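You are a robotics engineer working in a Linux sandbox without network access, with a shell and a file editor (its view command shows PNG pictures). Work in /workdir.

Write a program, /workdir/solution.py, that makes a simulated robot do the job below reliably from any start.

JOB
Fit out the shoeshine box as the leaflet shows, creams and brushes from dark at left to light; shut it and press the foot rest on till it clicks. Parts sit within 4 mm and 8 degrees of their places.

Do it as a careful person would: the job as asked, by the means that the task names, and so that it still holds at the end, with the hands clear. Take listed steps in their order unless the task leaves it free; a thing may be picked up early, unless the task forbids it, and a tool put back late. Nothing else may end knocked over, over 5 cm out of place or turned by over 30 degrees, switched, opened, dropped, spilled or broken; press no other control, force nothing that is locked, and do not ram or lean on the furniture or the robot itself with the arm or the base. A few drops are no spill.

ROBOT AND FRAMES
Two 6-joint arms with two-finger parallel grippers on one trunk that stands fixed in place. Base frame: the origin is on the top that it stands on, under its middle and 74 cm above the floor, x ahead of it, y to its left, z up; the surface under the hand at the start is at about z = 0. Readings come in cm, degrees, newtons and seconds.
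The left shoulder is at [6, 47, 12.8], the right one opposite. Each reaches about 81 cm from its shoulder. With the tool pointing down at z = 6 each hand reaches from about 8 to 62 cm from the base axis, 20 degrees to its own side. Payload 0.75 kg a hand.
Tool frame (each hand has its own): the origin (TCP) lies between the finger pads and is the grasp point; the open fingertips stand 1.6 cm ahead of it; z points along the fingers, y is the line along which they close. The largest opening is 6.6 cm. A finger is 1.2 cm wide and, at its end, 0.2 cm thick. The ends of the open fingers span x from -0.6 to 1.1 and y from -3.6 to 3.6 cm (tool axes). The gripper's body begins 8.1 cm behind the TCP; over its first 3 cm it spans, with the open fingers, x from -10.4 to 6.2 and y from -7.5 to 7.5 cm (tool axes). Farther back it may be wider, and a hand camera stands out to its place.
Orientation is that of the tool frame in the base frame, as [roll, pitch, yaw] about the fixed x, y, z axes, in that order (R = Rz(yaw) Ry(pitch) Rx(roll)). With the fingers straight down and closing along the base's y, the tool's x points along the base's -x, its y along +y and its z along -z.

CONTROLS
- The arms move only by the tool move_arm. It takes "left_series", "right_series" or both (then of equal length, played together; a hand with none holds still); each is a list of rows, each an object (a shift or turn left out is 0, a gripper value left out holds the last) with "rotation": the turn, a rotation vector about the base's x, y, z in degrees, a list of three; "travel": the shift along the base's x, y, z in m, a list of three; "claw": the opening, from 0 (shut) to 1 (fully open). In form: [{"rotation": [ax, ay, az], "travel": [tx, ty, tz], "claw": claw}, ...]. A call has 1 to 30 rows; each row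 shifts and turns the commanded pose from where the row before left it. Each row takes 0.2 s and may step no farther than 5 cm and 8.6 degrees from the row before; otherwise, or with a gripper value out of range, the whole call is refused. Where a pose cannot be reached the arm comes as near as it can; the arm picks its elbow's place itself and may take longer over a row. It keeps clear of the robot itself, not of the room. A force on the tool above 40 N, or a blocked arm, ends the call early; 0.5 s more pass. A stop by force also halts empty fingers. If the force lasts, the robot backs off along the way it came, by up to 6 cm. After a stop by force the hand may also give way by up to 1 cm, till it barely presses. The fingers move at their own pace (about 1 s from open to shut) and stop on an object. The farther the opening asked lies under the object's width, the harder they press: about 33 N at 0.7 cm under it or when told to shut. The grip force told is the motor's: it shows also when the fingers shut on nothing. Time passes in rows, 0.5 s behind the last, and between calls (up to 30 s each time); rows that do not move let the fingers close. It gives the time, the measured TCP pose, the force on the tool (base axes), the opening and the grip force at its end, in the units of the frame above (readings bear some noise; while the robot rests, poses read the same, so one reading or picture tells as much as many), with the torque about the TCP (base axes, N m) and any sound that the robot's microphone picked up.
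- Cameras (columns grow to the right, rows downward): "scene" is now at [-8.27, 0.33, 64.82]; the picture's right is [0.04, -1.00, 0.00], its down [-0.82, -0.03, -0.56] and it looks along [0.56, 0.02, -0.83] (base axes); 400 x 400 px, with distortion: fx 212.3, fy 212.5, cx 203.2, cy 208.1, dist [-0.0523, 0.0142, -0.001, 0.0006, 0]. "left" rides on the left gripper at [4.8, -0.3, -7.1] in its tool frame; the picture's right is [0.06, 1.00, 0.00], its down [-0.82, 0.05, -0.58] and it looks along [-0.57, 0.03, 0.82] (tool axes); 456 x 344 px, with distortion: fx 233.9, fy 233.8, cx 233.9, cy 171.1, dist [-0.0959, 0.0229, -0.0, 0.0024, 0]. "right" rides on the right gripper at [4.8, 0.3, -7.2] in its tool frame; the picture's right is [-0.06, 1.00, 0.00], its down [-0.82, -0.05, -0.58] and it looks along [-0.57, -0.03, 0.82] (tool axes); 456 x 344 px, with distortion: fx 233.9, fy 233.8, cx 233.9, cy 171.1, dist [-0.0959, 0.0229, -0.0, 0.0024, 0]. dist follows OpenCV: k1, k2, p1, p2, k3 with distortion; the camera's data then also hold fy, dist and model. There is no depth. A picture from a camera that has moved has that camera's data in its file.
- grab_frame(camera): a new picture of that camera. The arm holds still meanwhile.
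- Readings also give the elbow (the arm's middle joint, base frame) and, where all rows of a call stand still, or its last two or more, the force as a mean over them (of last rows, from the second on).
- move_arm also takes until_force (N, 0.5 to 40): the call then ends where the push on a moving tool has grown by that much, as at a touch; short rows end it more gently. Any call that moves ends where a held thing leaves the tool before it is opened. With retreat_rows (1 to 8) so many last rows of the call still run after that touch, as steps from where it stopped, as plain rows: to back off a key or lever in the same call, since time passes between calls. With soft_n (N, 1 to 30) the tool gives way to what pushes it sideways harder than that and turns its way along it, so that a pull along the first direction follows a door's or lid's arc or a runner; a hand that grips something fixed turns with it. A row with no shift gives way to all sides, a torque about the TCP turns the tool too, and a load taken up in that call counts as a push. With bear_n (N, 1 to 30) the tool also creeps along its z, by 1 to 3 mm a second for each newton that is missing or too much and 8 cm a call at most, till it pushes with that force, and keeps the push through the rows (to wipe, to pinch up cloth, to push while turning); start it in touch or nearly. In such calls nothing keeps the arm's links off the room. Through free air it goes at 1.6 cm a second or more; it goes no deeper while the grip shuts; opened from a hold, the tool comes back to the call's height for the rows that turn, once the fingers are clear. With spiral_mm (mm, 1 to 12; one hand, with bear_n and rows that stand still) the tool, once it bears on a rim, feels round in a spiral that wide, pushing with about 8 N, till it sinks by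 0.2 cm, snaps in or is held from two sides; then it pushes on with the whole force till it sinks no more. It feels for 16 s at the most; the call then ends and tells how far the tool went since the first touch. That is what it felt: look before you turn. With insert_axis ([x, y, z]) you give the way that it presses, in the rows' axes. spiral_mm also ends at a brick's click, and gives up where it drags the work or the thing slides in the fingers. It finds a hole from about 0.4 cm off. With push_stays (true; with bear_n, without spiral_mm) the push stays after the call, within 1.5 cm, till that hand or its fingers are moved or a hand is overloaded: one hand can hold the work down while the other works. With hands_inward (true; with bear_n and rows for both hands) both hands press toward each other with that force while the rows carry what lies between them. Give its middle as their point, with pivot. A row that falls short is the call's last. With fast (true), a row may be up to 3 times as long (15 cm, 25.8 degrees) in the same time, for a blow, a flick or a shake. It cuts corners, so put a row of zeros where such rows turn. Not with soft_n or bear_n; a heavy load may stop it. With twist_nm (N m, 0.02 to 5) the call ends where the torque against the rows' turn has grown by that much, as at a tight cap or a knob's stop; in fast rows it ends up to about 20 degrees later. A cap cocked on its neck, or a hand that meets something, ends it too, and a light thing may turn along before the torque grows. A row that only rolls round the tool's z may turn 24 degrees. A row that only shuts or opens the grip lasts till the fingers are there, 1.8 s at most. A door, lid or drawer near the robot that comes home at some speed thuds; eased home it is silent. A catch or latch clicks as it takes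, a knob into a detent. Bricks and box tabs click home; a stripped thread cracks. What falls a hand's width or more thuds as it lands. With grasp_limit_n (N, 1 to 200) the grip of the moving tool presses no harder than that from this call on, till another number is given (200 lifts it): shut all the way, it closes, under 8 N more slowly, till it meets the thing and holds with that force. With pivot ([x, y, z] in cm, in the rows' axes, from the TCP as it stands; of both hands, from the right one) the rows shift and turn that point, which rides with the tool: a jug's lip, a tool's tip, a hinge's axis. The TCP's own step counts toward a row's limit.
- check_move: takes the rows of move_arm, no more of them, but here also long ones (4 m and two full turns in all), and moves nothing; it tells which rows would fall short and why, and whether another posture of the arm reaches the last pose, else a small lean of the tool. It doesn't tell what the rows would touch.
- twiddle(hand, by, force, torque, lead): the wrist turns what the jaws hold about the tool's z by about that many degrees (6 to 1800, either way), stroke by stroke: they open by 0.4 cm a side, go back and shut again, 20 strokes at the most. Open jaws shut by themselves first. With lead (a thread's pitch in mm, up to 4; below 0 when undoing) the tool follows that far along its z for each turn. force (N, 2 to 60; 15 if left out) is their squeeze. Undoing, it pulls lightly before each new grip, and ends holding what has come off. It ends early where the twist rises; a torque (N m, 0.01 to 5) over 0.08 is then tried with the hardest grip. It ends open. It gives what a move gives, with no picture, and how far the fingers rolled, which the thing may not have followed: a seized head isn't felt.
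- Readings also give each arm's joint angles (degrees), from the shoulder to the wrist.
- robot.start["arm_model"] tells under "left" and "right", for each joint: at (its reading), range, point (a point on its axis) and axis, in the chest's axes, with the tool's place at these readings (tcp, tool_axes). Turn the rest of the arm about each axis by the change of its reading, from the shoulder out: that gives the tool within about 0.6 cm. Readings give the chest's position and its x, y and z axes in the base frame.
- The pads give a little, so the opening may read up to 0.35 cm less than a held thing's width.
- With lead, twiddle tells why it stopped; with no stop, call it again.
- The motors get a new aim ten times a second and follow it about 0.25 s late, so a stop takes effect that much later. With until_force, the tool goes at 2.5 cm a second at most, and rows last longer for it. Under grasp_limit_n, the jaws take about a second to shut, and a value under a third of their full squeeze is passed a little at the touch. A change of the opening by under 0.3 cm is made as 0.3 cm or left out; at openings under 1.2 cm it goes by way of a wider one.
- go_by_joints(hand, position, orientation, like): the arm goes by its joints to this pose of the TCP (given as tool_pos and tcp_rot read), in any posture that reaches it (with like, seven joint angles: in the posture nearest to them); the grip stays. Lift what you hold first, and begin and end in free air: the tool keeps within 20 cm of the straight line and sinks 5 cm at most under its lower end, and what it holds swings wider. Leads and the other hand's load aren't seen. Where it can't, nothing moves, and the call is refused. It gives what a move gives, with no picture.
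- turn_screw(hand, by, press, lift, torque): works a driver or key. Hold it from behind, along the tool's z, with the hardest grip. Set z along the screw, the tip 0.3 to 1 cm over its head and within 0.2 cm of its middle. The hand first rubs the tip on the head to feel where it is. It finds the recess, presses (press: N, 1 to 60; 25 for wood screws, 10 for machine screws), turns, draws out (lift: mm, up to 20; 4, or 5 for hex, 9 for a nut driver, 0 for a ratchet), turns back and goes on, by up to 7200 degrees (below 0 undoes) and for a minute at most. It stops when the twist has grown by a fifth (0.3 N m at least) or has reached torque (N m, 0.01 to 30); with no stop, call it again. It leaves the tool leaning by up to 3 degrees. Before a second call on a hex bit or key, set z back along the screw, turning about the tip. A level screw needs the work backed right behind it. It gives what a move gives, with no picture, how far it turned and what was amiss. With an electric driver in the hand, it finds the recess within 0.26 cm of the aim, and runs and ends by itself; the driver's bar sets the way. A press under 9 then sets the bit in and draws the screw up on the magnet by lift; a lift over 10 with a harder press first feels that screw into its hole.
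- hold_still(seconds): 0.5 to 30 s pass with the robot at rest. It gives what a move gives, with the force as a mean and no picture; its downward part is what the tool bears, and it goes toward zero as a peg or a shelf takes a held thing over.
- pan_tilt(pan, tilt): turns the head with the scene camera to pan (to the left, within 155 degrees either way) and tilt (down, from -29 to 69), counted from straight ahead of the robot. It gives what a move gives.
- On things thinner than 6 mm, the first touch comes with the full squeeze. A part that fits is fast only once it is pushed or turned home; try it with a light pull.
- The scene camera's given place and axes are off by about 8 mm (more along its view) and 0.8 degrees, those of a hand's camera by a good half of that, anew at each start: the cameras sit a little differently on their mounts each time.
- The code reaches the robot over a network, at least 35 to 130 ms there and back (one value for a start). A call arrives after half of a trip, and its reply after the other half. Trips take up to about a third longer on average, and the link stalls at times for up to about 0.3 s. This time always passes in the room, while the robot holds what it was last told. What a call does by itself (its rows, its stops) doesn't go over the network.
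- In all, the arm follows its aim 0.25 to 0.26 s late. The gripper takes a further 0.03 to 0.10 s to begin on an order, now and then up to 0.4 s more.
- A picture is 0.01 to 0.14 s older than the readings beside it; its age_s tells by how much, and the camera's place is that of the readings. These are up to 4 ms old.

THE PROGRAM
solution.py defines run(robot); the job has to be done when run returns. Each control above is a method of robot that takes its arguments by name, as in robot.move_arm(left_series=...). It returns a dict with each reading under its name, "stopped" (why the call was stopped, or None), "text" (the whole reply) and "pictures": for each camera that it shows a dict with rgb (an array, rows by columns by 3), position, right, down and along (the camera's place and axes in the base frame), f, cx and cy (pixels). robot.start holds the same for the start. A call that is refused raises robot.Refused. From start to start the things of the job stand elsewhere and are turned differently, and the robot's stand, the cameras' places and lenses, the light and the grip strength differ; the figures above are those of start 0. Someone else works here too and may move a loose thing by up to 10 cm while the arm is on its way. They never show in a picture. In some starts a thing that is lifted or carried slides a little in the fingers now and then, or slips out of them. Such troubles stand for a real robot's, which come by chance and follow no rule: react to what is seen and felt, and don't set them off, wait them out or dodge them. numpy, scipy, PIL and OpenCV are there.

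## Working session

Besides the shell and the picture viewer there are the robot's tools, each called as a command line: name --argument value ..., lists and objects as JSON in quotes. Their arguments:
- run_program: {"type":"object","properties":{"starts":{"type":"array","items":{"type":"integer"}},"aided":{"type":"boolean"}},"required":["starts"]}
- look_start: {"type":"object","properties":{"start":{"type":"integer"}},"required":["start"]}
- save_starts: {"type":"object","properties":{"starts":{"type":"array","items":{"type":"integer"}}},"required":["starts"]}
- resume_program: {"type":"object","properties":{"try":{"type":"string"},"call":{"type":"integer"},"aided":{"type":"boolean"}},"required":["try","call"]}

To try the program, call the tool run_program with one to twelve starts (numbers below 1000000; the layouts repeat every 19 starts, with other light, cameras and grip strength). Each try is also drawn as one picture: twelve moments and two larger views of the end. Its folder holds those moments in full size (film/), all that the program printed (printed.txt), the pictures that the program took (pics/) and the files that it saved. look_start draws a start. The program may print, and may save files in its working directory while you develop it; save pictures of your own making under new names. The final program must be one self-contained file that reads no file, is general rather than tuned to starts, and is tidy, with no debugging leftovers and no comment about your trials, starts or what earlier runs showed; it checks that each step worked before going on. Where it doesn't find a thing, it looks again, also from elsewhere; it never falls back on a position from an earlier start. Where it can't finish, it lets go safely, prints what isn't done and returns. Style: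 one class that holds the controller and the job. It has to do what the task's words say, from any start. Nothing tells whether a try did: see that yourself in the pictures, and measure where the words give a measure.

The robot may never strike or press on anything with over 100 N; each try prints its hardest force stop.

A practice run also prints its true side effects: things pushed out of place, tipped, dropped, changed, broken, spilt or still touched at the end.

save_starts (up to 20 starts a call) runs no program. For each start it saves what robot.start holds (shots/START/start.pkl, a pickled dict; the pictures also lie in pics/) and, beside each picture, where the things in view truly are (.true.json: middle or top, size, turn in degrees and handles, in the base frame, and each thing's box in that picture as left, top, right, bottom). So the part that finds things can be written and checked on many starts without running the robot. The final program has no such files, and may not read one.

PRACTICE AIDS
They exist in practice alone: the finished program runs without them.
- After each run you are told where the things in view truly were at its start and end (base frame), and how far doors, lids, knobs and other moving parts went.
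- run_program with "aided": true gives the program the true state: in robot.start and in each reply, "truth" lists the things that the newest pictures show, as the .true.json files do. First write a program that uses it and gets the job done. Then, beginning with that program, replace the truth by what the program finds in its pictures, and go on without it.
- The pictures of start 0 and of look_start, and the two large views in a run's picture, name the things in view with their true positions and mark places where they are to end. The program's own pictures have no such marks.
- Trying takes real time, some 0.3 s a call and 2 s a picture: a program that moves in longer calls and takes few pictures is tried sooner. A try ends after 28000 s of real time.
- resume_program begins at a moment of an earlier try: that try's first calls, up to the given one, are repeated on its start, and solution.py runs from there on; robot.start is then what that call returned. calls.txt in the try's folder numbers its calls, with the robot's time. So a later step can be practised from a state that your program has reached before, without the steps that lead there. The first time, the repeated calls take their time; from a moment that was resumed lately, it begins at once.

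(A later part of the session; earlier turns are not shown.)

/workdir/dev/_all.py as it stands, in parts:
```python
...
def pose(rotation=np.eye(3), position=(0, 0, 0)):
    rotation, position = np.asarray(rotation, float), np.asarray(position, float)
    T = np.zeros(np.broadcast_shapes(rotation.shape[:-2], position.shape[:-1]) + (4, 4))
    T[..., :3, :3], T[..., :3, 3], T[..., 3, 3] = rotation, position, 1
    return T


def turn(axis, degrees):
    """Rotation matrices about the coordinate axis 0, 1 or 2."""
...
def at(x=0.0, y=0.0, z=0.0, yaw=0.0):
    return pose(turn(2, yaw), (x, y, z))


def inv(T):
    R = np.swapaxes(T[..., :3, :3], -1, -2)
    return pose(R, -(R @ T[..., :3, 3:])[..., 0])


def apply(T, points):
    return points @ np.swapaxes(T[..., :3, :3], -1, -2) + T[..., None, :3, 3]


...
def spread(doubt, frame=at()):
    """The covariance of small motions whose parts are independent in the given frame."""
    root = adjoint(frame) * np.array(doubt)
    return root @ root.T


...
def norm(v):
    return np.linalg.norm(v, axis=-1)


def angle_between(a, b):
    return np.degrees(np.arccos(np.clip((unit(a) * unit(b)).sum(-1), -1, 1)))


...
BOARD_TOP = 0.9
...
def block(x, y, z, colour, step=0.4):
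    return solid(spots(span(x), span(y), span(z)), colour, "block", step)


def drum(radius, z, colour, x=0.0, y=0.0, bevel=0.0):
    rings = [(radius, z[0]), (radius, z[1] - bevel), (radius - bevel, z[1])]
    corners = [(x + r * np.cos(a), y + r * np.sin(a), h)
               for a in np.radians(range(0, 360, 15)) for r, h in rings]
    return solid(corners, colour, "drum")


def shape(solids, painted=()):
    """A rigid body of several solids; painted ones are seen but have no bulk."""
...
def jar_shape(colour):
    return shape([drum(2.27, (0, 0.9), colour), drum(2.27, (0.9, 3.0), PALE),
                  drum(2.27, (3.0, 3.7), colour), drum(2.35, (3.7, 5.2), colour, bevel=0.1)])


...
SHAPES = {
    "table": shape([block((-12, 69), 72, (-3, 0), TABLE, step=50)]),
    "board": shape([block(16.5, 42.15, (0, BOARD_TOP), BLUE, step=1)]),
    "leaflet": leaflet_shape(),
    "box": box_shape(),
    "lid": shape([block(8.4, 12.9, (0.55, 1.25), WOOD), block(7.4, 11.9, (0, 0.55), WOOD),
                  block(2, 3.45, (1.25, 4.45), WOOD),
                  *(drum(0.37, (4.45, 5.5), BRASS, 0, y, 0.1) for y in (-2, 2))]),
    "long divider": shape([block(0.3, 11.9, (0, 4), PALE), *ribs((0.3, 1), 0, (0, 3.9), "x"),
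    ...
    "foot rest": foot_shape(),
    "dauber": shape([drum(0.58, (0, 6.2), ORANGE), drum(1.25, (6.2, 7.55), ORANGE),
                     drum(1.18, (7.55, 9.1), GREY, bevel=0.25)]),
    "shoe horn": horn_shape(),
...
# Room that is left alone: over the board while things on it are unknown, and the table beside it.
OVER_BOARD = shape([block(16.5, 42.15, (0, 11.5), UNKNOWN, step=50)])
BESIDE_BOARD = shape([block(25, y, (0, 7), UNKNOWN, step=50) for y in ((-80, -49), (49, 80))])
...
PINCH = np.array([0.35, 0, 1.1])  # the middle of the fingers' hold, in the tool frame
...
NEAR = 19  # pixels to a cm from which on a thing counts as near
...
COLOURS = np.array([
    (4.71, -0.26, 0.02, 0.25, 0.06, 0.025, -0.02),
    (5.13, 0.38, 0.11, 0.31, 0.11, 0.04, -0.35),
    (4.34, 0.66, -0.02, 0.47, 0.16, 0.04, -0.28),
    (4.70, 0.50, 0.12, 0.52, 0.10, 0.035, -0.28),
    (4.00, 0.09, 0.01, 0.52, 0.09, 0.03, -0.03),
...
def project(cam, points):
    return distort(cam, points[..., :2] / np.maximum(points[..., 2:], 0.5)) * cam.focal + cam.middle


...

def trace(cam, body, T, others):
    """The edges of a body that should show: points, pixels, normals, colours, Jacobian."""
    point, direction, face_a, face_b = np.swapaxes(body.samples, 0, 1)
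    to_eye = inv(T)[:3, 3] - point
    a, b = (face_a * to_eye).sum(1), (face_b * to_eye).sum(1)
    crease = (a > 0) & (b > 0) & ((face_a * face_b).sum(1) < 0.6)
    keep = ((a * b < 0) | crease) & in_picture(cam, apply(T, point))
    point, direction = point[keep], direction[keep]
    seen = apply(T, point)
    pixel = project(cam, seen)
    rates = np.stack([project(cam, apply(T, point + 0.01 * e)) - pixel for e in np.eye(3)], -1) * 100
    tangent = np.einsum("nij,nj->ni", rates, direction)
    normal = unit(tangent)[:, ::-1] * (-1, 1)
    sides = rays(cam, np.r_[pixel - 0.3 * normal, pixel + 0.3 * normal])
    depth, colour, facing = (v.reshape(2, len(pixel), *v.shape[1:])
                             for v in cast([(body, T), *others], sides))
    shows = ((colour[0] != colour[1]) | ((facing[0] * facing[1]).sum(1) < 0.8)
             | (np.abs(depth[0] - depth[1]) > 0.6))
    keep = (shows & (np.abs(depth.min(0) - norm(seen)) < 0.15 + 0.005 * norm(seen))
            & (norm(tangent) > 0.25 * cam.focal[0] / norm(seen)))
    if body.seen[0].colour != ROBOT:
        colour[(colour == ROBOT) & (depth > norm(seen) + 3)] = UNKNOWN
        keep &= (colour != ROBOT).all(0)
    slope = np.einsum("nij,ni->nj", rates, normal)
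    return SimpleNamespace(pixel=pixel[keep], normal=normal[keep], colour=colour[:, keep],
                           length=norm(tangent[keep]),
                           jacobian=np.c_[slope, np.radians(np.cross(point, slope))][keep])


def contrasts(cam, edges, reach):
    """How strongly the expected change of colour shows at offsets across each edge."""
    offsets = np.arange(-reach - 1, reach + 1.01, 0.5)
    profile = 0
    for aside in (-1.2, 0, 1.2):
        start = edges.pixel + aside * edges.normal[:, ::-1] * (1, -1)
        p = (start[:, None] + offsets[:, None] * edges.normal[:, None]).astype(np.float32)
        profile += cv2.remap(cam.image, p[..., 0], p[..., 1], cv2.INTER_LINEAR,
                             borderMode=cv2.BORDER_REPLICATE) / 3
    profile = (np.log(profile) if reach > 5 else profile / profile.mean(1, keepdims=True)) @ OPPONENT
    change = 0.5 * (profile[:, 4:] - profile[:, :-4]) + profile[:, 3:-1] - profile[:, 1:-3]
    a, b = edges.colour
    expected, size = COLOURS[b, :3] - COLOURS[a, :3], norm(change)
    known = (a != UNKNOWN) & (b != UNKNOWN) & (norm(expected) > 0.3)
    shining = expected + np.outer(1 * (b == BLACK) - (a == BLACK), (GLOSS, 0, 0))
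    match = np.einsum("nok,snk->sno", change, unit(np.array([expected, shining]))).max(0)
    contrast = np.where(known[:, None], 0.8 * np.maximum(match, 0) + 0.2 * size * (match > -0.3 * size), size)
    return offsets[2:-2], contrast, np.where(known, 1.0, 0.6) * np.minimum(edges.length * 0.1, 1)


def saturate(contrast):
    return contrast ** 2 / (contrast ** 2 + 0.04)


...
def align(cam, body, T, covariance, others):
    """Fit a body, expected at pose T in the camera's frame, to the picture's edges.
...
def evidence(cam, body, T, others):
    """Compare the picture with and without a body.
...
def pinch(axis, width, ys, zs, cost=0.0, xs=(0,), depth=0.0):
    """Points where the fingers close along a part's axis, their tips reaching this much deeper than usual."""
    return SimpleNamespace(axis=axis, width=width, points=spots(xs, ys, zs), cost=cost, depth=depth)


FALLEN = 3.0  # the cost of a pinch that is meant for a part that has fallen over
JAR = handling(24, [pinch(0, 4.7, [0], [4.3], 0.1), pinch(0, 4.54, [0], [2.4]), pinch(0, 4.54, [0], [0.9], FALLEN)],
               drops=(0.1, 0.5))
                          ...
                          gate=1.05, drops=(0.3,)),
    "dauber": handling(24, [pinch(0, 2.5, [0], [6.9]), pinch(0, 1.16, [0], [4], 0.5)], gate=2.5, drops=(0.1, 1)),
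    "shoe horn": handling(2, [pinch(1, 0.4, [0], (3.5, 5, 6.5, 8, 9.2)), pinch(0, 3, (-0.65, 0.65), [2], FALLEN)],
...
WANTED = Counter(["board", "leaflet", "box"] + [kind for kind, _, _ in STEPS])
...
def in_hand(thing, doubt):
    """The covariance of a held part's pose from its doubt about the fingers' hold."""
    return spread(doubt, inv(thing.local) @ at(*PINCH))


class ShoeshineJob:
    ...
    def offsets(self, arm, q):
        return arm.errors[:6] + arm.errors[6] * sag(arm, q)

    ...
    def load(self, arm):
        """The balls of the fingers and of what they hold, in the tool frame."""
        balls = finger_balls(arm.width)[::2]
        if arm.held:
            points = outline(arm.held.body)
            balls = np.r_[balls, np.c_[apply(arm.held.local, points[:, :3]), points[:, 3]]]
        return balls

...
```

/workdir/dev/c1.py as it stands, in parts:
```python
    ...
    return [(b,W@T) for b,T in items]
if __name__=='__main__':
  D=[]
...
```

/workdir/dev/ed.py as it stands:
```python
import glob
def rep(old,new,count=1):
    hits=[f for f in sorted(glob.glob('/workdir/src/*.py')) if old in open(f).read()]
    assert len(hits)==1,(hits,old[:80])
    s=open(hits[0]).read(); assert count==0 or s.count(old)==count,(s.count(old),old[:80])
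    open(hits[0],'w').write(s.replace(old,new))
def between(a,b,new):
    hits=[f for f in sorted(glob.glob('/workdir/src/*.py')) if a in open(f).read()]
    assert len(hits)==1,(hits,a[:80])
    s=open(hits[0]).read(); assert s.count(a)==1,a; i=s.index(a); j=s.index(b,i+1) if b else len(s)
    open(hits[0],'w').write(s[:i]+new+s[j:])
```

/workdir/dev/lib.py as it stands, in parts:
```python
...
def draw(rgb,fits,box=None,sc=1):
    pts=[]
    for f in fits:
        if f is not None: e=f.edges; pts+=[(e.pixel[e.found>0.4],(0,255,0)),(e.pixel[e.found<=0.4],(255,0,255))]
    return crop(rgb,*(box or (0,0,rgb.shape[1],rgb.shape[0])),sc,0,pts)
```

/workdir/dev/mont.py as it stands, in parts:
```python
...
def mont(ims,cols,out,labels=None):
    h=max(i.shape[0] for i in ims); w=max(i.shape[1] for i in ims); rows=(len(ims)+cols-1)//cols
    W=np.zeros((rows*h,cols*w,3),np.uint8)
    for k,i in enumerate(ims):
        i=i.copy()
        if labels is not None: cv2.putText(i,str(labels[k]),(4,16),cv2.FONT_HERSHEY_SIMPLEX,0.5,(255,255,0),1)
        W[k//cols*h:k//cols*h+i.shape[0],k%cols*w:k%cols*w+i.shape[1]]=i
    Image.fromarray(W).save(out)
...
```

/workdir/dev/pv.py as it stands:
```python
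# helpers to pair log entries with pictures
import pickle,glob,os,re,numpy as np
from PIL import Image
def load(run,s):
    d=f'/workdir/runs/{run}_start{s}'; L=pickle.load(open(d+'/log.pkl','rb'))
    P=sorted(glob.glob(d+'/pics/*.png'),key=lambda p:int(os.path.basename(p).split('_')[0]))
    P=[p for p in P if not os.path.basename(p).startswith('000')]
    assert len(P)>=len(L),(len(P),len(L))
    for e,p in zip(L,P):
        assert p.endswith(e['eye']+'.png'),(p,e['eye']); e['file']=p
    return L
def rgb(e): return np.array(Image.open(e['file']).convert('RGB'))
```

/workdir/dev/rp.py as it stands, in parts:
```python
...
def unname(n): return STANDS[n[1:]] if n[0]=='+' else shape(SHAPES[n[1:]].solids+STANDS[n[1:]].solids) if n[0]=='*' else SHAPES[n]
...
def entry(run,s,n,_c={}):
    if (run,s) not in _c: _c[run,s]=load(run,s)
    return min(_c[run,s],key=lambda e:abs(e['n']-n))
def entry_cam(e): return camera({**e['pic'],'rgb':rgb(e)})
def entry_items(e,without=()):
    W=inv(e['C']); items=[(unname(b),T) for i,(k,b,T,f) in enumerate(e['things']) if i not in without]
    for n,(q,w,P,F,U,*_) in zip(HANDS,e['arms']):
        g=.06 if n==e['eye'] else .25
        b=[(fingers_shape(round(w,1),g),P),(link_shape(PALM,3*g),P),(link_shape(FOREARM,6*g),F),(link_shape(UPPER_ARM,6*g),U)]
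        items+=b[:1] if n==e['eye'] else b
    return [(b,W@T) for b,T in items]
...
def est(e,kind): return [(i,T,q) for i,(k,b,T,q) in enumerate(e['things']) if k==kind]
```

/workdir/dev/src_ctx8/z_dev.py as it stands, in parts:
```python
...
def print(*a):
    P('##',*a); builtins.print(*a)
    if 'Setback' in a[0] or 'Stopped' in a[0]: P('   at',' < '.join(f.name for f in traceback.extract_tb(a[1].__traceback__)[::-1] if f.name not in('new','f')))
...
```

View /workdir/pics/m.png

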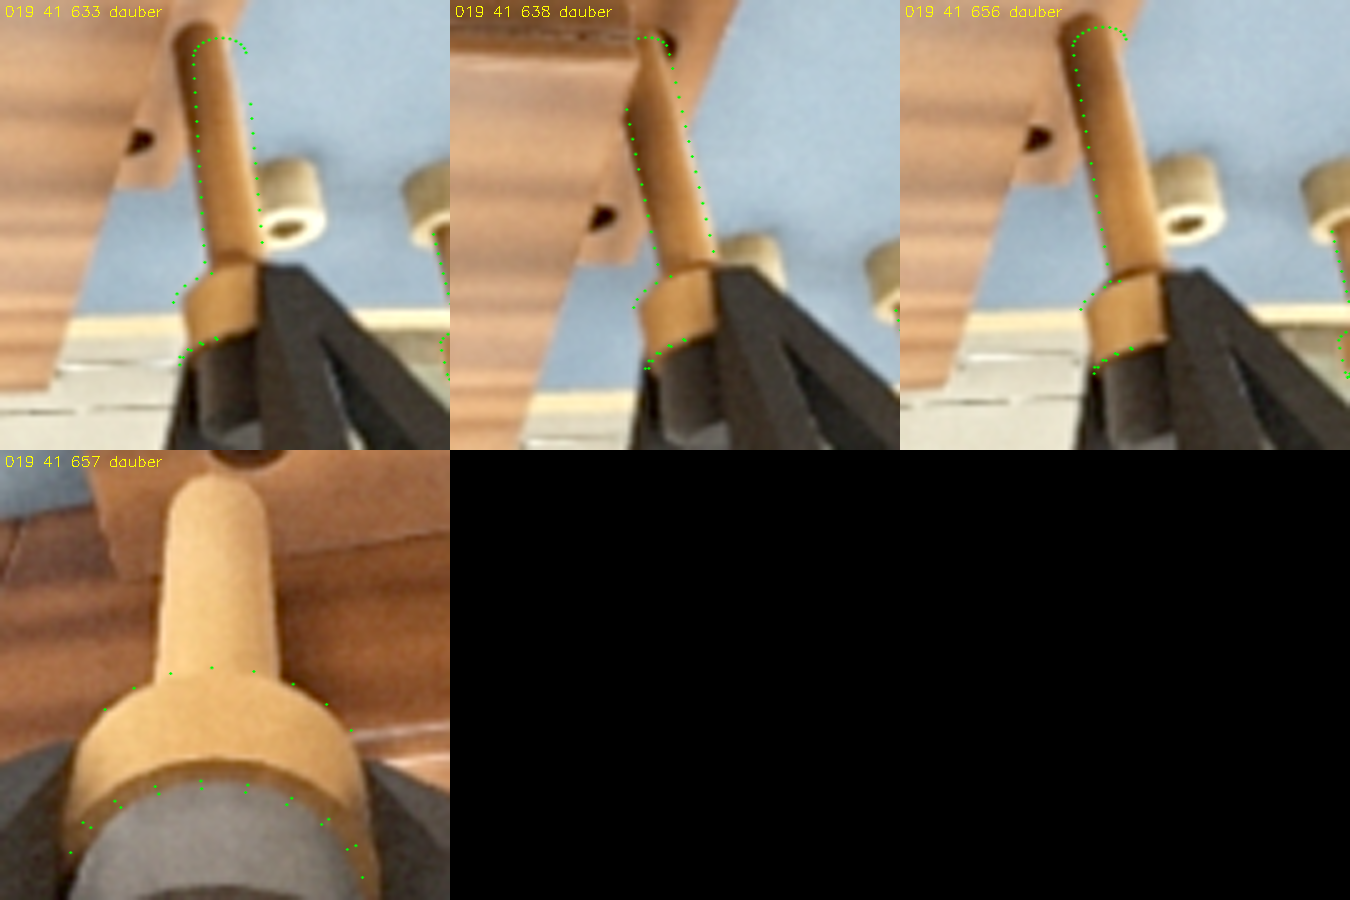

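```bash
cd /workdir/dev && cat > q1.py <<'E'
# mean fit quality per kind/state over logs: q1.py RUN STARTS
from rp import *
import collections
run=sys.argv[1]; R=collections.defaultdict(list); t0=time.time()
for s in map(int,sys.argv[2:]):
    for e in load(run,s)[4::3]:
        cam=entry_cam(e)
        for i,(k,b,T,q) in enumerate(e['things']):
            if q and k in WANTED and (k==e['last'] or k in('box','board') and e['n']%4==0):
                body=unname(b); C=inv(e['C'])@T
                f=align(cam,body,C,spread([.08]*3+[1]*3,at(*body.centre)),entry_items(e,[i]))
                if f: R[k].append((f.quality,f.amount))
print(' | '.join('%s %d q%.3f a%.0f'%(k,len(v),*np.mean(v,0)) for k,v in sorted(R.items())),round(time.time()-t0))
E
python3 q1.py 019 41 43 18
python3 - <<'E'
from ed import *
rep("""    keep = (shows & (np.abs(depth.min(0) - norm(seen)) < 0.15 + 0.005 * norm(seen))
            & (norm(tangent) > 0.25 * cam.focal[0] / norm(seen)))""",
"""    nearer, farther = np.sort(depth, 0) - norm(seen)
    slack = 0.15 + 0.005 * norm(seen)
    keep = (shows & (farther > -slack) & (nearer < slack) & (nearer > -slack - 0.6 * (a * b < 0)[keep])
            & (norm(tangent) > 0.25 * cam.focal[0] / norm(seen)))""")
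E
python3 q1.py 019 41 43 18
```

```text
black brush 16 q0.725 a37 | black cream 23 q0.797 a60 | board 45 q0.712 a27 | box 54 q0.661 a152 | brown cream 15 q0.749 a42 | cream brush 15 q0.729 a61 | dauber 79 q0.603 a32 | foot rest 19 q0.622 a60 | lid 15 q0.675 a132 | long divider 25 q0.703 a102 | shoe horn 14 q0.832 a28 | short divider 96 q0.710 a31 | white cream 11 q0.696 a53 10
black brush 16 q0.691 a46 | black cream 23 q0.764 a71 | board 45 q0.711 a27 | box 54 q0.659 a159 | brown cream 15 q0.708 a50 | cream brush 15 q0.736 a73 | dauber 79 q0.591 a45 | foot rest 19 q0.629 a63 | lid 15 q0.674 a141 | long divider 25 q0.701 a106 | shoe horn 14 q0.828 a29 | short divider 96 q0.709 a31 | white cream 11 q0.681 a62 10
```

```bash
cd /workdir/dev && cat > q2.py <<'E'
# signed edge residuals (cm, outward) per model ring/side: q2.py KIND RUN STARTS
from rp import *
import collections
src=open('_all.py').read(); i=src.index('def trace('); j=src.index('def contrasts(')
exec(src[i:j].replace("length=norm(tangent[keep]),","length=norm(tangent[keep]),point=point[keep],direction=direction[keep],rng=norm(seen)[keep],outw=np.sign(depth[1]-depth[0])[keep],dd=np.abs(depth[1]-depth[0])[keep],"))
def residuals(kind,run,starts,body=None,stride=1):
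  R=collections.defaultdict(list); Q=[]
  for s in starts:
    for e in [e for e in load(run,s) if e['last']==kind and e['eye']!='scene'][::stride]:
        cam=entry_cam(e)
        c=[(norm(apply(inv(e['C'])@T,SHAPES[kind].centre)[0]*(1,1,.3)),i,T) for i,(k,b,T,q) in enumerate(e['things']) if k==kind and q and b==kind]
        if not c: continue
        _,i,T=min(c); B=body or SHAPES[kind]; others=entry_items(e,[i])
        f=align(cam,B,inv(e['C'])@T,spread([.1]*3+[2.5]*3,at(*B.centre)),others)
        if not f or f.quality<.4: continue
        Q.append(f.quality)
        E=trace(cam,B,f.pose,others); off,con,w=contrasts(cam,E,4)
        k=(con*np.exp(-.5*(off/3)**2)).argmax(1); pk=con[np.arange(len(k)),k]
        cm=off[k]*E.rng/cam.focal[0]*E.outw
        for p,d,r,h,dd,rg in zip(E.point,E.direction,cm,pk,E.dd,E.rng):
            if h>.12 and dd>.3: R[('side %.0f'%(p[2]//1) if abs(d[2])>.5 else 'ring z%.2f r%.2f'%(p[2],round(norm(p[:2])*20)/20 if kind[-5:] in('auber','cream') else 0),'near' if rg<13 else 'far')].append(r)
  return R,Q
if __name__=='__main__':
  R,Q=residuals(sys.argv[1],sys.argv[2],list(map(int,sys.argv[3:])))
  print(len(Q),np.mean(Q))
  for k,v in sorted(R.items()):
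    if len(v)>25: print(k,len(v),'%.3f +- %.3f'%(np.median(v),np.std(v)),'mean %.3f'%np.mean(np.clip(v,-.15,.15)))
E
python3 q2.py dauber 019 18 19 32 40 43; python3 q2.py "brown cream" 019 18 19 32 40 43 41 42 44
```

```text
143 0.6218225767134692
('ring z0.00 r0.60', 'far') 356 0.000 +- 0.125 mean 0.019
('ring z6.20 r1.25', 'far') 371 0.000 +- 0.072 mean -0.003
('ring z6.20 r1.25', 'near') 479 -0.039 +- 0.069 mean -0.026
('ring z7.55 r1.25', 'far') 120 0.000 +- 0.083 mean -0.021
('ring z7.55 r1.25', 'near') 61 0.000 +- 0.050 mean -0.001
('ring z8.85 r1.15', 'far') 142 0.000 +- 0.057 mean -0.011
('ring z8.85 r1.15', 'near') 310 0.033 +- 0.032 mean 0.032
('ring z9.10 r0.90', 'far') 204 0.000 +- 0.123 mean -0.016
('ring z9.10 r0.90', 'near') 514 0.017 +- 0.050 mean 0.008
('side 0', 'far') 223 0.000 +- 0.124 mean 0.012
('side 0', 'near') 40 0.027 +- 0.036 mean 0.019
('side 1', 'far') 155 0.000 +- 0.177 mean 0.007
('side 1', 'near') 94 0.027 +- 0.027 mean 0.026
('side 2', 'far') 288 0.000 +- 0.142 mean -0.002
('side 2', 'near') 264 0.026 +- 0.019 mean 0.030
('side 3', 'far') 228 0.000 +- 0.134 mean -0.013
('side 3', 'near') 197 0.025 +- 0.016 mean 0.030
('side 4', 'far') 346 0.000 +- 0.092 mean -0.013
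('side 4', 'near') 303 0.024 +- 0.019 mean 0.025
('side 5', 'far') 109 0.000 +- 0.071 mean 0.011
('side 5', 'near') 136 0.023 +- 0.025 mean 0.021
('side 6', 'far') 149 0.000 +- 0.040 mean 0.000
('side 6', 'near') 41 0.000 +- 0.052 mean 0.001
('side 7', 'far') 112 -0.039 +- 0.098 mean -0.031
('side 7', 'near') 50 -0.054 +- 0.058 mean -0.040
('side 8', 'far') 187 0.000 +- 0.069 mean -0.008
('side 8', 'near') 227 0.019 +- 0.042 mean 0.018
103 0.7137340756690587
('ring z0.00 r2.25', 'far') 205 -0.115 +- 0.128 mean -0.087
('ring z0.00 r2.25', 'near') 237 -0.027 +- 0.058 mean -0.026
('ring z0.90 r2.25', 'far') 141 0.070 +- 0.045 mean 0.066
('ring z3.00 r2.25', 'far') 71 0.033 +- 0.091 mean 0.055
('ring z3.70 r2.35', 'far') 174 0.032 +- 0.126 mean 0.025
('ring z3.70 r2.35', 'near') 179 0.000 +- 0.030 mean 0.006
('ring z5.10 r2.35', 'far') 730 0.000 +- 0.065 mean 0.000
('ring z5.10 r2.35', 'near') 111 0.000 +- 0.035 mean -0.005
('ring z5.20 r2.25', 'far') 195 0.000 +- 0.087 mean -0.003
('ring z5.20 r2.25', 'near') 380 0.000 +- 0.047 mean -0.008
('side 0', 'far') 184 0.029 +- 0.050 mean 0.009
('side 0', 'near') 120 0.026 +- 0.063 mean 0.025
('side 1', 'far') 260 0.067 +- 0.044 mean 0.065
('side 1', 'near') 199 0.068 +- 0.045 mean 0.061
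('side 2', 'far') 144 0.067 +- 0.068 mean 0.054
('side 2', 'near') 155 0.061 +- 0.047 mean 0.044
('side 3', 'far') 111 0.000 +- 0.082 mean 0.014
('side 3', 'near') 96 0.020 +- 0.033 mean 0.018
('side 4', 'far') 184 0.000 +- 0.092 mean -0.033
('side 4', 'near') 65 0.000 +- 0.019 mean -0.010
('side 5', 'far') 47 0.000 +- 0.117 mean 0.012
('side 5', 'near') 36 -0.020 +- 0.018 mean -0.014
```

```bash
cd /workdir/dev && python3 - <<'E'
from ed import *
rep("""def drum(radius, z, colour, x=0.0, y=0.0, bevel=0.0):
    rings = [(radius, z[0]), (radius, z[1] - bevel), (radius - bevel, z[1])]
""","""def drum(radius, z, colour, x=0.0, y=0.0, bevels=(0.0, 0.0)):
    low, high = bevels
    rings = [(radius - low, z[0]), (radius, z[0] + low), (radius, z[1] - high), (radius - high, z[1])]
""")
rep("""    return shape([drum(2.27, (0, 0.9), colour), drum(2.27, (0.9, 3.0), PALE),
                  drum(2.27, (3.0, 3.7), colour), drum(2.35, (3.7, 5.2), colour, bevel=0.1)])""",
"""    return shape([drum(2.29, (0, 0.9), colour, bevels=(0.12, 0)), drum(2.32, (0.9, 3.0), PALE),
                  drum(2.29, (3.0, 3.7), colour), drum(2.35, (3.7, 5.2), colour, bevels=(0, 0.1))])""")
rep("BRASS, 0, y, 0.1)","BRASS, 0, y, (0, 0.1))")
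rep("""shape([drum(0.58, (0, 6.2), ORANGE), drum(1.25, (6.2, 7.55), ORANGE),
                     drum(1.18, (7.55, 9.1), GREY, bevel=0.25)])""","""shape([drum(0.6, (0, 6.2), ORANGE), drum(1.24, (6.23, 7.52), ORANGE),
                     drum(1.19, (7.52, 9.1), GREY, bevels=(0, 0.22))])""")
rep("block(16.5, 42.15, (0, BOARD_TOP)","block(16.5, 43, (0, BOARD_TOP)")
rep("block(16.5, 42.15, (0, 11.5)","block(16.5, 43, (0, 11.5)")
rep("pinch(0, 4.54, [0], [2.4]), pinch(0, 4.54, [0], [0.9], FALLEN)","pinch(0, 4.64, [0], [2.4]), pinch(0, 4.64, [0], [0.9], FALLEN)")
rep("pinch(0, 1.16, [0], [4], 0.5)","pinch(0, 1.2, [0], [4], 0.5)")
E
cat > q3.py <<'E'
# held dauber: refit tilt in side views with wide doubt vs truth
from rp import *
for s in map(int,sys.argv[2:]):
  L=load(sys.argv[1],s); out=[]
  for e in L:
    if e['last']!='dauber' or e['eye']!='right': continue
    c=[(i,T) for i,T,q in est(e,'dauber') if T[2,3]>2.5 and T[0,3]<53 and T[1,3]<18]
    ts=[t for t in e['truth'] or [] if t['name']=='round dauber' and t['centre'][2]>7]
    if not c or not ts: continue
    i,T=c[0]; cam=entry_cam(e); th=SimpleNamespace(local=inv(e['arms'][0][2])@T); r=[]
    for d in ((.1,.05,.1,.7,2,.7),(.6,.05,.6,2,9,2)):
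        f=align(cam,SHAPES['dauber'],inv(e['C'])@T,in_hand(th,d)+spread([.04]*3+[.4]*3),entry_items(e,[i]))
        r.append('%.1f q%.2f'%(angle_between((e['C']@f.pose)[:3,2],Z),f.quality) if f else '-')
    out.append('%d true %d est %.1f -> %s'%(e['n'],ts[0]['tilt'],angle_between(T[:3,2],Z),' / '.join(r)))
  for k in range(0,len(out),3): print(s,' | '.join(out[k:k+3]))
E
python3 q3.py 019 41 43 18 19
```

```text
41 629 true 3 est 1.7 -> 2.0 q0.82 / 2.3 q0.82 | 633 true 1 est 7.4 -> 6.8 q0.42 / 7.5 q0.52 | 638 true 7 est 1.7 -> 2.2 q0.48 / 2.3 q0.48
41 641 true 7 est 2.3 -> 2.5 q0.48 / 2.9 q0.48 | 644 true 7 est 2.1 -> 2.4 q0.47 / 2.1 q0.46 | 647 true 6 est 2.5 -> 3.0 q0.45 / 5.3 q0.46
41 650 true 6 est 1.6 -> 2.3 q0.45 / 2.4 q0.47 | 653 true 6 est 2.5 -> 2.8 q0.48 / 2.9 q0.47 | 656 true 6 est 0.6 -> 1.0 q0.48 / 2.1 q0.47
41 661 true 7 est 1.4 -> 2.1 q0.48 / 1.8 q0.46 | 664 true 7 est 2.1 -> 2.4 q0.44 / 2.3 q0.48 | 667 true 7 est 1.9 -> 2.1 q0.46 / 1.5 q0.45
41 670 true 6 est 1.6 -> 2.2 q0.47 / 2.1 q0.45 | 673 true 6 est 1.6 -> 2.1 q0.47 / 4.5 q0.46 | 676 true 6 est 1.0 -> 1.6 q0.47 / 1.4 q0.47
41 679 true 7 est 2.1 -> 2.7 q0.46 / 5.1 q0.50 | 684 true 3 est 0.6 -> 1.1 q0.43 / 2.0 q0.46 | 687 true 3 est 1.2 -> 1.4 q0.42 / 2.7 q0.44
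41 690 true 3 est 1.7 -> 1.4 q0.43 / 2.4 q0.45 | 693 true 2 est 1.8 -> 1.5 q0.42 / 1.9 q0.44 | 696 true 2 est 1.7 -> 1.2 q0.44 / 1.7 q0.45
41 699 true 2 est 2.5 -> 1.8 q0.42 / 0.7 q0.46 | 702 true 4 est 1.1 -> 2.0 q0.45 / 3.6 q0.52 | 707 true 4 est 1.2 -> 1.2 q0.47 / 1.3 q0.46
41 710 true 4 est 1.8 -> 1.8 q0.45 / 1.4 q0.44 | 713 true 4 est 2.1 -> 2.1 q0.45 / 1.7 q0.45 | 716 true 4 est 2.7 -> 2.7 q0.46 / 2.7 q0.51
41 719 true 4 est 3.1 -> 3.0 q0.47 / 2.9 q0.47 | 722 true 4 est 3.2 -> 3.2 q0.45 / 3.2 q0.47 | 725 true 4 est 2.9 -> 3.0 q0.82 / 3.0 q0.82
41 733 true 2 est 0.4 -> 0.2 q0.73 / 0.1 q0.73 | 737 true 1 est 0.2 -> 0.5 q0.49 / 4.2 q0.55 | 742 true 0 est 0.9 -> 0.8 q0.52 / 1.0 q0.52
41 765 true 1 est 0.9 -> 1.2 q0.76 / 1.7 q0.79 | 768 true 0 est 0.6 -> 0.6 q0.59 / 0.7 q0.60 | 773 true 0 est 0.2 -> 0.3 q0.53 / 0.6 q0.53
41 776 true 1 est 0.1 -> 0.3 q0.51 / 0.4 q0.55
43 610 true 1 est 2.0 -> 2.2 q0.73 / 2.8 q0.73 | 613 true 1 est 0.2 -> 0.1 q0.42 / 0.2 q0.44 | 618 true 2 est 0.7 -> 0.7 q0.42 / 2.5 q0.40
43 621 true 2 est 1.3 -> 1.4 q0.41 / 5.8 q0.30 | 636 true 2 est 0.7 -> 0.7 q0.43 / 2.8 q0.48 | 641 true 1 est 0.4 -> 0.6 q0.41 / 0.9 q0.42
43 644 true 1 est 0.8 -> 0.5 q0.41 / 0.6 q0.44 | 665 true 0 est 0.4 -> 0.6 q0.76 / 1.1 q0.78 | 668 true 1 est 0.1 -> 0.4 q0.56 / 1.9 q0.62
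43 673 true 1 est 0.5 -> 0.6 q0.60 / 0.9 q0.62 | 676 true 2 est 0.6 -> 0.7 q0.62 / 0.7 q0.65 | 679 true 0 est 0.6 -> 0.8 q0.65 / 0.9 q0.66
43 682 true 2 est 2.3 -> 2.6 q0.65 / 2.6 q0.65 | 685 true 6 est 5.6 -> 6.6 q0.64 / 6.9 q0.64
18 591 true 3 est 3.2 -> 3.7 q0.78 / 4.3 q0.81 | 595 true 1 est 0.2 -> 0.1 q0.48 / 0.1 q0.51 | 600 true 1 est 0.4 -> 0.6 q0.49 / 0.1 q0.49
18 629 true 1 est 1.6 -> 1.8 q0.82 / 2.2 q0.83 | 633 true 1 est 0.8 -> 1.0 q0.67 / 1.5 q0.70 | 638 true 0 est 0.6 -> 0.6 q0.68 / 0.9 q0.69
18 641 true 1 est 0.2 -> 0.2 q0.69 / 0.3 q0.69
19 961 true 0 est 1.0 -> 1.5 q0.74 / 2.3 q0.76 | 964 true 0 est 0.5 -> 0.6 q0.43 / 0.7 q0.43 | 969 true 1 est 0.2 -> 0.8 q0.48 / 1.8 q0.39
19 993 true 1 est 1.4 -> 1.7 q0.74 / 2.8 q0.77 | 996 true 0 est 0.2 -> 0.2 q0.59 / 0.3 q0.62 | 1001 true 0 est 0.6 -> 0.8 q0.64 / 0.8 q0.65
```

```bash
cd /workdir/dev && grep -n -A8 "look 629" ../runs/019_start41/dev.txt | cut -c1-150; cat > q4.py <<'E'
from rp import *
ims=[];names=[]
for s,n in ((41,633),(41,656),(43,613)):
  e=entry('019',s,n); cam=entry_cam(e)
  i,T=[(i,T) for i,T,q in est(e,'dauber') if T[2,3]>2.5 and T[0,3]<53 and T[1,3]<18][0]
  tool=e['arms'][0][2]; others=entry_items(e,[i]); best=[]
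  for sw in np.arange(-9,9.1,1.5):
    local=at(*PINCH)@pose(turn(1,sw))@at(*-PINCH)@inv(tool)@T; th=SimpleNamespace(local=local)
    f=align(cam,SHAPES['dauber'],inv(e['C'])@tool@local,in_hand(th,(.1,.05,.1,.5,.5,.5))+spread([.04]*3+[.3]*3),others)
    best.append((f.quality,sw,f,evidence(cam,SHAPES['dauber'],f.pose,others).gain))
  print(s,n,' '.join('%g:%.2f/%.2f'%(sw,q,g) for q,sw,f,g in best))
  c=project(cam,apply(inv(e['C'])@T,np.array([0,0,4.])))[0].astype(int)
  for q,sw,f,g in (best[6],max(best,key=lambda b:b[3])):
    ims.append(draw(rgb(e),[f],(c[0]-35,max(c[1]-45,0),c[0]+35,c[1]+45),6)); names.append('%d %d sw %g q %.2f'%(s,n,sw,q))
mont(ims,4,'../pics/m.png',names)
E
python3 q4.py
```

```text
474:  look 629 right box 0.77 | q 0.83 [ -0.19  -0.19   9.31  -0.85   2.16 164.68] bad: []
475-  look 630 left box 0.72 | q 0.56 [ -0.38  -0.19   9.37   0.22   3.76 164.54] bad: []
476-    glide 631 [  0.13   0.     8.63   0.08   0.2  164.96] F [-4.6, 3.5, -2.3] 2.34
477-    glide 632 [  0.24  -0.     3.99  -0.47   0.15 165.27] F [0.6, -0.5, 2.1] 2.34
478-  wide 633 right dauber q0.49 leap 1.2 [-0.12 -0.66  0.29 -7.26  0.91 -0.08]
479-  look 633 right box 0.79 | q 0.49 [  0.5    0.62   4.27  -2.97 -10.22 164.87] bad: []
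480-  look 634 left box 0.70 | q 0.48 [  0.55   0.77   4.06  -3.43  -8.26 164.94] bad: []
481-    glide 635 [ -0.11  -0.05   3.29   0.09  -0.51 164.74] F [4.6, -2.1, -0.2] 2.34
482-    nudge 636 [ -0.07  -0.06   3.3   -0.02  -0.36 164.66] F [3.2, -2.3, 0.0] 2.34
41 633 -9:0.42/0.78 -7.5:0.45/0.86 -6:0.44/0.88 -4.5:0.45/0.87 -3:0.45/0.88 -1.5:0.44/0.88 0:0.41/0.84 1.5:0.39/0.77 3:0.29/0.64 4.5:0.28/0.39 6:0.24/0.14 7.5:0.21/-0.08 9:0.19/-0.32
41 656 -9:0.40/0.79 -7.5:0.44/0.88 -6:0.46/0.98 -4.5:0.48/1.02 -3:0.47/0.96 -1.5:0.46/0.97 0:0.47/0.98 1.5:0.44/0.92 3:0.37/0.86 4.5:0.35/0.78 6:0.26/0.60 7.5:0.21/0.20 9:0.19/-0.05
43 613 -9:0.27/-0.59 -7.5:0.19/-0.23 -6:0.25/0.03 -4.5:0.30/0.10 -3:0.37/0.25 -1.5:0.42/0.33 0:0.43/0.35 1.5:0.43/0.46 3:0.39/0.45 4.5:0.33/0.48 6:0.24/0.42 7.5:0.17/0.02 9:0.18/-0.07
```

View /workdir/pics/m.png

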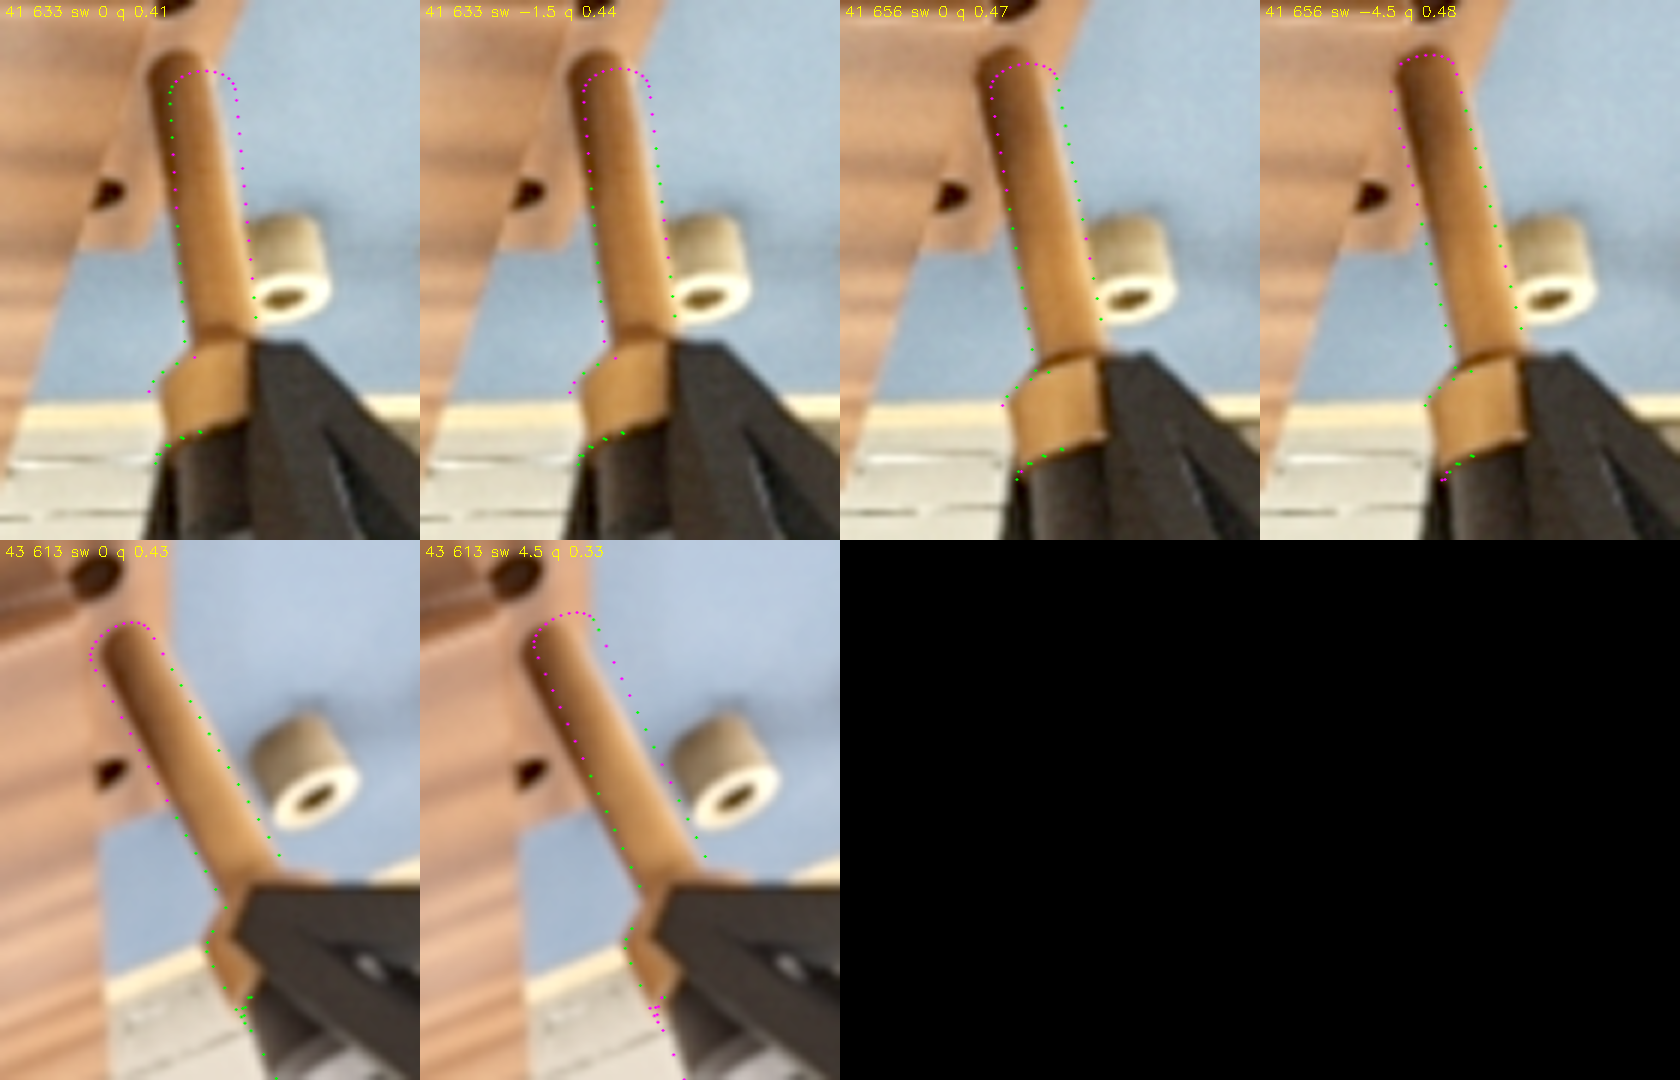

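```bash
cd /workdir/dev && python3 - <<'E'
from ed import *
rep("(norm(expected) > 0.3)","(norm(expected) > 0.38)")
E
python3 q4.py; python3 q3.py 019 41 43 | cut -c1-150; python3 q1.py 019 41 43 18
```

```text
41 633 -9:0.60/0.79 -7.5:0.69/0.94 -6:0.73/0.90 -4.5:0.70/0.89 -3:0.62/0.88 -1.5:0.54/0.88 0:0.49/0.84 1.5:0.45/0.77 3:0.34/0.67 4.5:0.27/0.36 6:0.28/0.13 7.5:0.23/-0.09 9:0.20/-0.27
41 656 -9:0.53/0.84 -7.5:0.68/0.95 -6:0.76/1.00 -4.5:0.77/1.03 -3:0.73/1.04 -1.5:0.66/0.97 0:0.61/0.99 1.5:0.54/0.92 3:0.47/0.88 4.5:0.42/0.80 6:0.29/0.59 7.5:0.24/0.25 9:0.22/-0.05
43 613 -9:0.27/-0.56 -7.5:0.22/-0.26 -6:0.31/-0.01 -4.5:0.40/0.15 -3:0.56/0.37 -1.5:0.67/0.38 0:0.71/0.41 1.5:0.71/0.45 3:0.62/0.42 4.5:0.53/0.39 6:0.35/0.42 7.5:0.21/0.39 9:0.15/-0.08
41 629 true 3 est 1.7 -> 1.9 q0.83 / 2.2 q0.83 | 633 true 1 est 7.4 -> 3.7 q0.65 / 1.9 q0.76 | 638 true 7 est 1.7 -> 2.8 q0.66 / 5.5 q0.72
41 641 true 7 est 2.3 -> 3.2 q0.68 / 5.3 q0.72 | 644 true 7 est 2.1 -> 3.0 q0.67 / 5.6 q0.72 | 647 true 6 est 2.5 -> 3.7 q0.64 / 6.5 q0.74
41 650 true 6 est 1.6 -> 2.7 q0.63 / 6.7 q0.72 | 653 true 6 est 2.5 -> 3.2 q0.64 / 5.5 q0.73 | 656 true 6 est 0.6 -> 2.5 q0.72 / 4.3 q0.79
41 661 true 7 est 1.4 -> 2.6 q0.65 / 5.4 q0.75 | 664 true 7 est 2.1 -> 3.2 q0.67 / 5.3 q0.77 | 667 true 7 est 1.9 -> 3.0 q0.67 / 5.2 q0.74
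41 670 true 6 est 1.6 -> 2.9 q0.68 / 6.3 q0.75 | 673 true 6 est 1.6 -> 2.8 q0.68 / 6.1 q0.73 | 676 true 6 est 1.0 -> 2.1 q0.68 / 5.1 q0.74
41 679 true 7 est 2.1 -> 2.8 q0.73 / 3.6 q0.78 | 684 true 3 est 0.6 -> 0.4 q0.70 / 1.6 q0.73 | 687 true 3 est 1.2 -> 1.1 q0.63 / 2.4 q0.72
41 690 true 3 est 1.7 -> 1.3 q0.64 / 2.0 q0.70 | 693 true 2 est 1.8 -> 1.1 q0.65 / 2.2 q0.71 | 696 true 2 est 1.7 -> 0.8 q0.64 / 2.7 q0.71
41 699 true 2 est 2.5 -> 1.2 q0.66 / 3.3 q0.74 | 702 true 4 est 1.1 -> 1.7 q0.71 / 2.6 q0.77 | 707 true 4 est 1.2 -> 1.6 q0.66 / 3.9 q0.72
41 710 true 4 est 1.8 -> 2.3 q0.65 / 3.7 q0.72 | 713 true 4 est 2.1 -> 2.6 q0.65 / 4.1 q0.74 | 716 true 4 est 2.7 -> 3.0 q0.71 / 3.4 q0.70
41 719 true 4 est 3.1 -> 3.3 q0.69 / 3.5 q0.72 | 722 true 4 est 3.2 -> 3.5 q0.69 / 4.1 q0.75 | 725 true 4 est 2.9 -> 3.0 q0.82 / 3.0 q0.82
41 733 true 2 est 0.4 -> 0.4 q0.77 / 0.6 q0.78 | 737 true 1 est 0.2 -> 1.2 q0.78 / 1.7 q0.79 | 742 true 0 est 0.9 -> 0.4 q0.77 / 0.7 q0.77
41 765 true 1 est 0.9 -> 1.2 q0.76 / 1.7 q0.79 | 768 true 0 est 0.6 -> 0.7 q0.74 / 1.2 q0.75 | 773 true 0 est 0.2 -> 0.4 q0.66 / 0.7 q0.63
41 776 true 1 est 0.1 -> 0.4 q0.69 / 0.6 q0.70
43 610 true 1 est 2.0 -> 2.2 q0.73 / 2.8 q0.73 | 613 true 1 est 0.2 -> 0.2 q0.72 / 0.8 q0.73 | 618 true 2 est 0.7 -> 0.7 q0.70 / 1.0 q0.68
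43 621 true 2 est 1.3 -> 0.8 q0.71 / 0.8 q0.73 | 636 true 2 est 0.7 -> 1.0 q0.70 / 1.5 q0.72 | 641 true 1 est 0.4 -> 0.2 q0.75 / 0.3 q0.76
43 644 true 1 est 0.8 -> 0.9 q0.74 / 1.0 q0.75 | 665 true 0 est 0.4 -> 0.6 q0.76 / 1.1 q0.78 | 668 true 1 est 0.1 -> 0.4 q0.77 / 0.5 q0.77
43 673 true 1 est 0.5 -> 0.2 q0.67 / 0.4 q0.68 | 676 true 2 est 0.6 -> 0.4 q0.69 / 0.4 q0.72 | 679 true 0 est 0.6 -> 1.1 q0.72 / 1.2 q0.73
43 682 true 2 est 2.3 -> 3.0 q0.73 / 3.0 q0.73 | 685 true 6 est 5.6 -> 6.9 q0.78 / 7.2 q0.78
black brush 16 q0.691 a46 | black cream 23 q0.785 a75 | board 44 q0.720 a27 | box 54 q0.664 a158 | brown cream 15 q0.777 a54 | cream brush 15 q0.735 a73 | dauber 79 q0.659 a39 | foot rest 19 q0.629 a63 | lid 15 q0.674 a141 | long divider 25 q0.701 a106 | shoe horn 14 q0.828 a29 | short divider 96 q0.709 a31 | white cream 11 q0.692 a68 10
```

```bash
cd /workdir/dev && cat > q5.py <<'E'
from rp import *
import collections
src=open('_all.py').read(); i=src.index('def contrasts('); j=src.index('def saturate(')
exec(src[i:j].replace('def contrasts','def con2').replace("return offsets[2:-2], contrast,","return offsets[2:-2], change, size, match, known, contrast,"))
N='BLUE TABLE WOOD PALE BLACK BROWN WHITE CREAM GREY RED ORANGE BRASS CARD ROBOT UNK'.split()
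R=collections.defaultdict(list)
for s in (18,19,32,40,41,42,43,44):
    for e in load('019',s)[4::4]:
        cam=entry_cam(e)
        for i,(k,b,T,q) in enumerate(e['things']):
            if q and q>.5 and k in WANTED and (k==e['last'] or k=='box' and e['n']%3==0):
                body=unname(b); oth=entry_items(e,[i]); f=align(cam,body,inv(e['C'])@T,spread([.05]*3+[.5]*3,at(*body.centre)),oth)
                if not f: continue
                E=trace(cam,body,f.pose,oth)
                if not len(E.pixel) or np.median(E.length)>NEAR: continue
                off,ch,size,match,known,con,w=con2(cam,E,2); near=np.abs(off)<=1; kk=(size*near).argmax(1); r=np.arange(len(kk))
                for a,b_,sz,m,kn,c in zip(*E.colour,size[r,kk],match[r,kk],known,ch[r,kk]):
                    if a!=b_: R[tuple(sorted((a%15,b_%15)))+(k=='box',)].append((sz,m/sz,kn,*(c if a%15<b_%15 else -c)))
for k,v in sorted(R.items()):
    v=np.array(v); st=v[:,0]>.12
    if len(v)>400 and k[1]<14: print('%-6s %-6s %-4s n%6d known %d strong %.2f wrong %.2f  exp %s act %s'%(N[k[0]],N[k[1]],'box' if k[2] else '',len(v),v[0,2],st.mean(),(v[st,1]<.3).mean(),COLOURS[k[1],:3]-COLOURS[k[0],:3],np.median(v[st,3:],0)))
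E
python3 q5.py
```

```text
BLUE   WOOD        n  1179 known 1 strong 1.00 wrong 0.05  exp [-0.37  0.92 -0.04] act [-0.01  0.42 -0.01]
BLUE   WOOD   box  n 10036 known 1 strong 1.00 wrong 0.07  exp [-0.37  0.92 -0.04] act [-0.16  0.35 -0.03]
BLUE   PALE        n  1445 known 1 strong 0.99 wrong 0.16  exp [-0.01  0.76  0.1 ] act [0.16 0.25 0.03]
BLUE   CREAM       n   657 known 1 strong 1.00 wrong 0.00  exp [0.62 0.38 0.03] act [0.5  0.13 0.02]
BLUE   ORANGE      n   508 known 1 strong 1.00 wrong 0.01  exp [-0.11  1.05  0.11] act [-0.29  0.44  0.01]
TABLE  WOOD   box  n  1084 known 1 strong 0.96 wrong 0.03  exp [-0.79  0.28 -0.13] act [-0.44  0.17 -0.03]
WOOD   PALE        n  8671 known 1 strong 0.97 wrong 0.18  exp [ 0.36 -0.16  0.14] act [ 0.72 -0.24  0.01]
WOOD   PALE   box  n  7439 known 1 strong 0.98 wrong 0.29  exp [ 0.36 -0.16  0.14] act [ 0.47 -0.19  0.02]
WOOD   BLACK       n  1209 known 1 strong 1.00 wrong 0.03  exp [-0.34 -0.57  0.03] act [ 0.39 -0.21  0.03]
WOOD   BLACK  box  n  3103 known 1 strong 1.00 wrong 0.77  exp [-0.34 -0.57  0.03] act [-0.78  0.25  0.  ]
WOOD   GREY        n   424 known 1 strong 0.97 wrong 0.07  exp [-0.54 -0.6   0.03] act [-0.33 -0.12  0.01]
WOOD   ORANGE      n   406 known 0 strong 0.98 wrong 0.38  exp [0.26 0.13 0.15] act [ 0.34 -0.06  0.02]
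WOOD   BRASS       n   763 known 1 strong 0.99 wrong 0.07  exp [-0.24  0.54  0.42] act [-0.4   0.39  0.14]
PALE   BLACK       n  1021 known 1 strong 1.00 wrong 0.00  exp [-0.7  -0.41 -0.11] act [-0.92  0.1   0.01]
PALE   BROWN       n   666 known 0 strong 1.00 wrong 0.50  exp [ 0.    0.16 -0.17] act [-0.59  0.22 -0.06]
PALE   WHITE       n   727 known 1 strong 1.00 wrong 0.13  exp [ 0.7  -0.48 -0.1 ] act [ 0.24 -0.2  -0.06]
PALE   CREAM       n   542 known 1 strong 0.98 wrong 0.02  exp [ 0.63 -0.38 -0.07] act [ 0.6  -0.1  -0.01]
GREY   ORANGE      n   480 known 1 strong 1.00 wrong 0.07  exp [0.8  0.73 0.12] act [ 0.63 -0.01  0.01]
```

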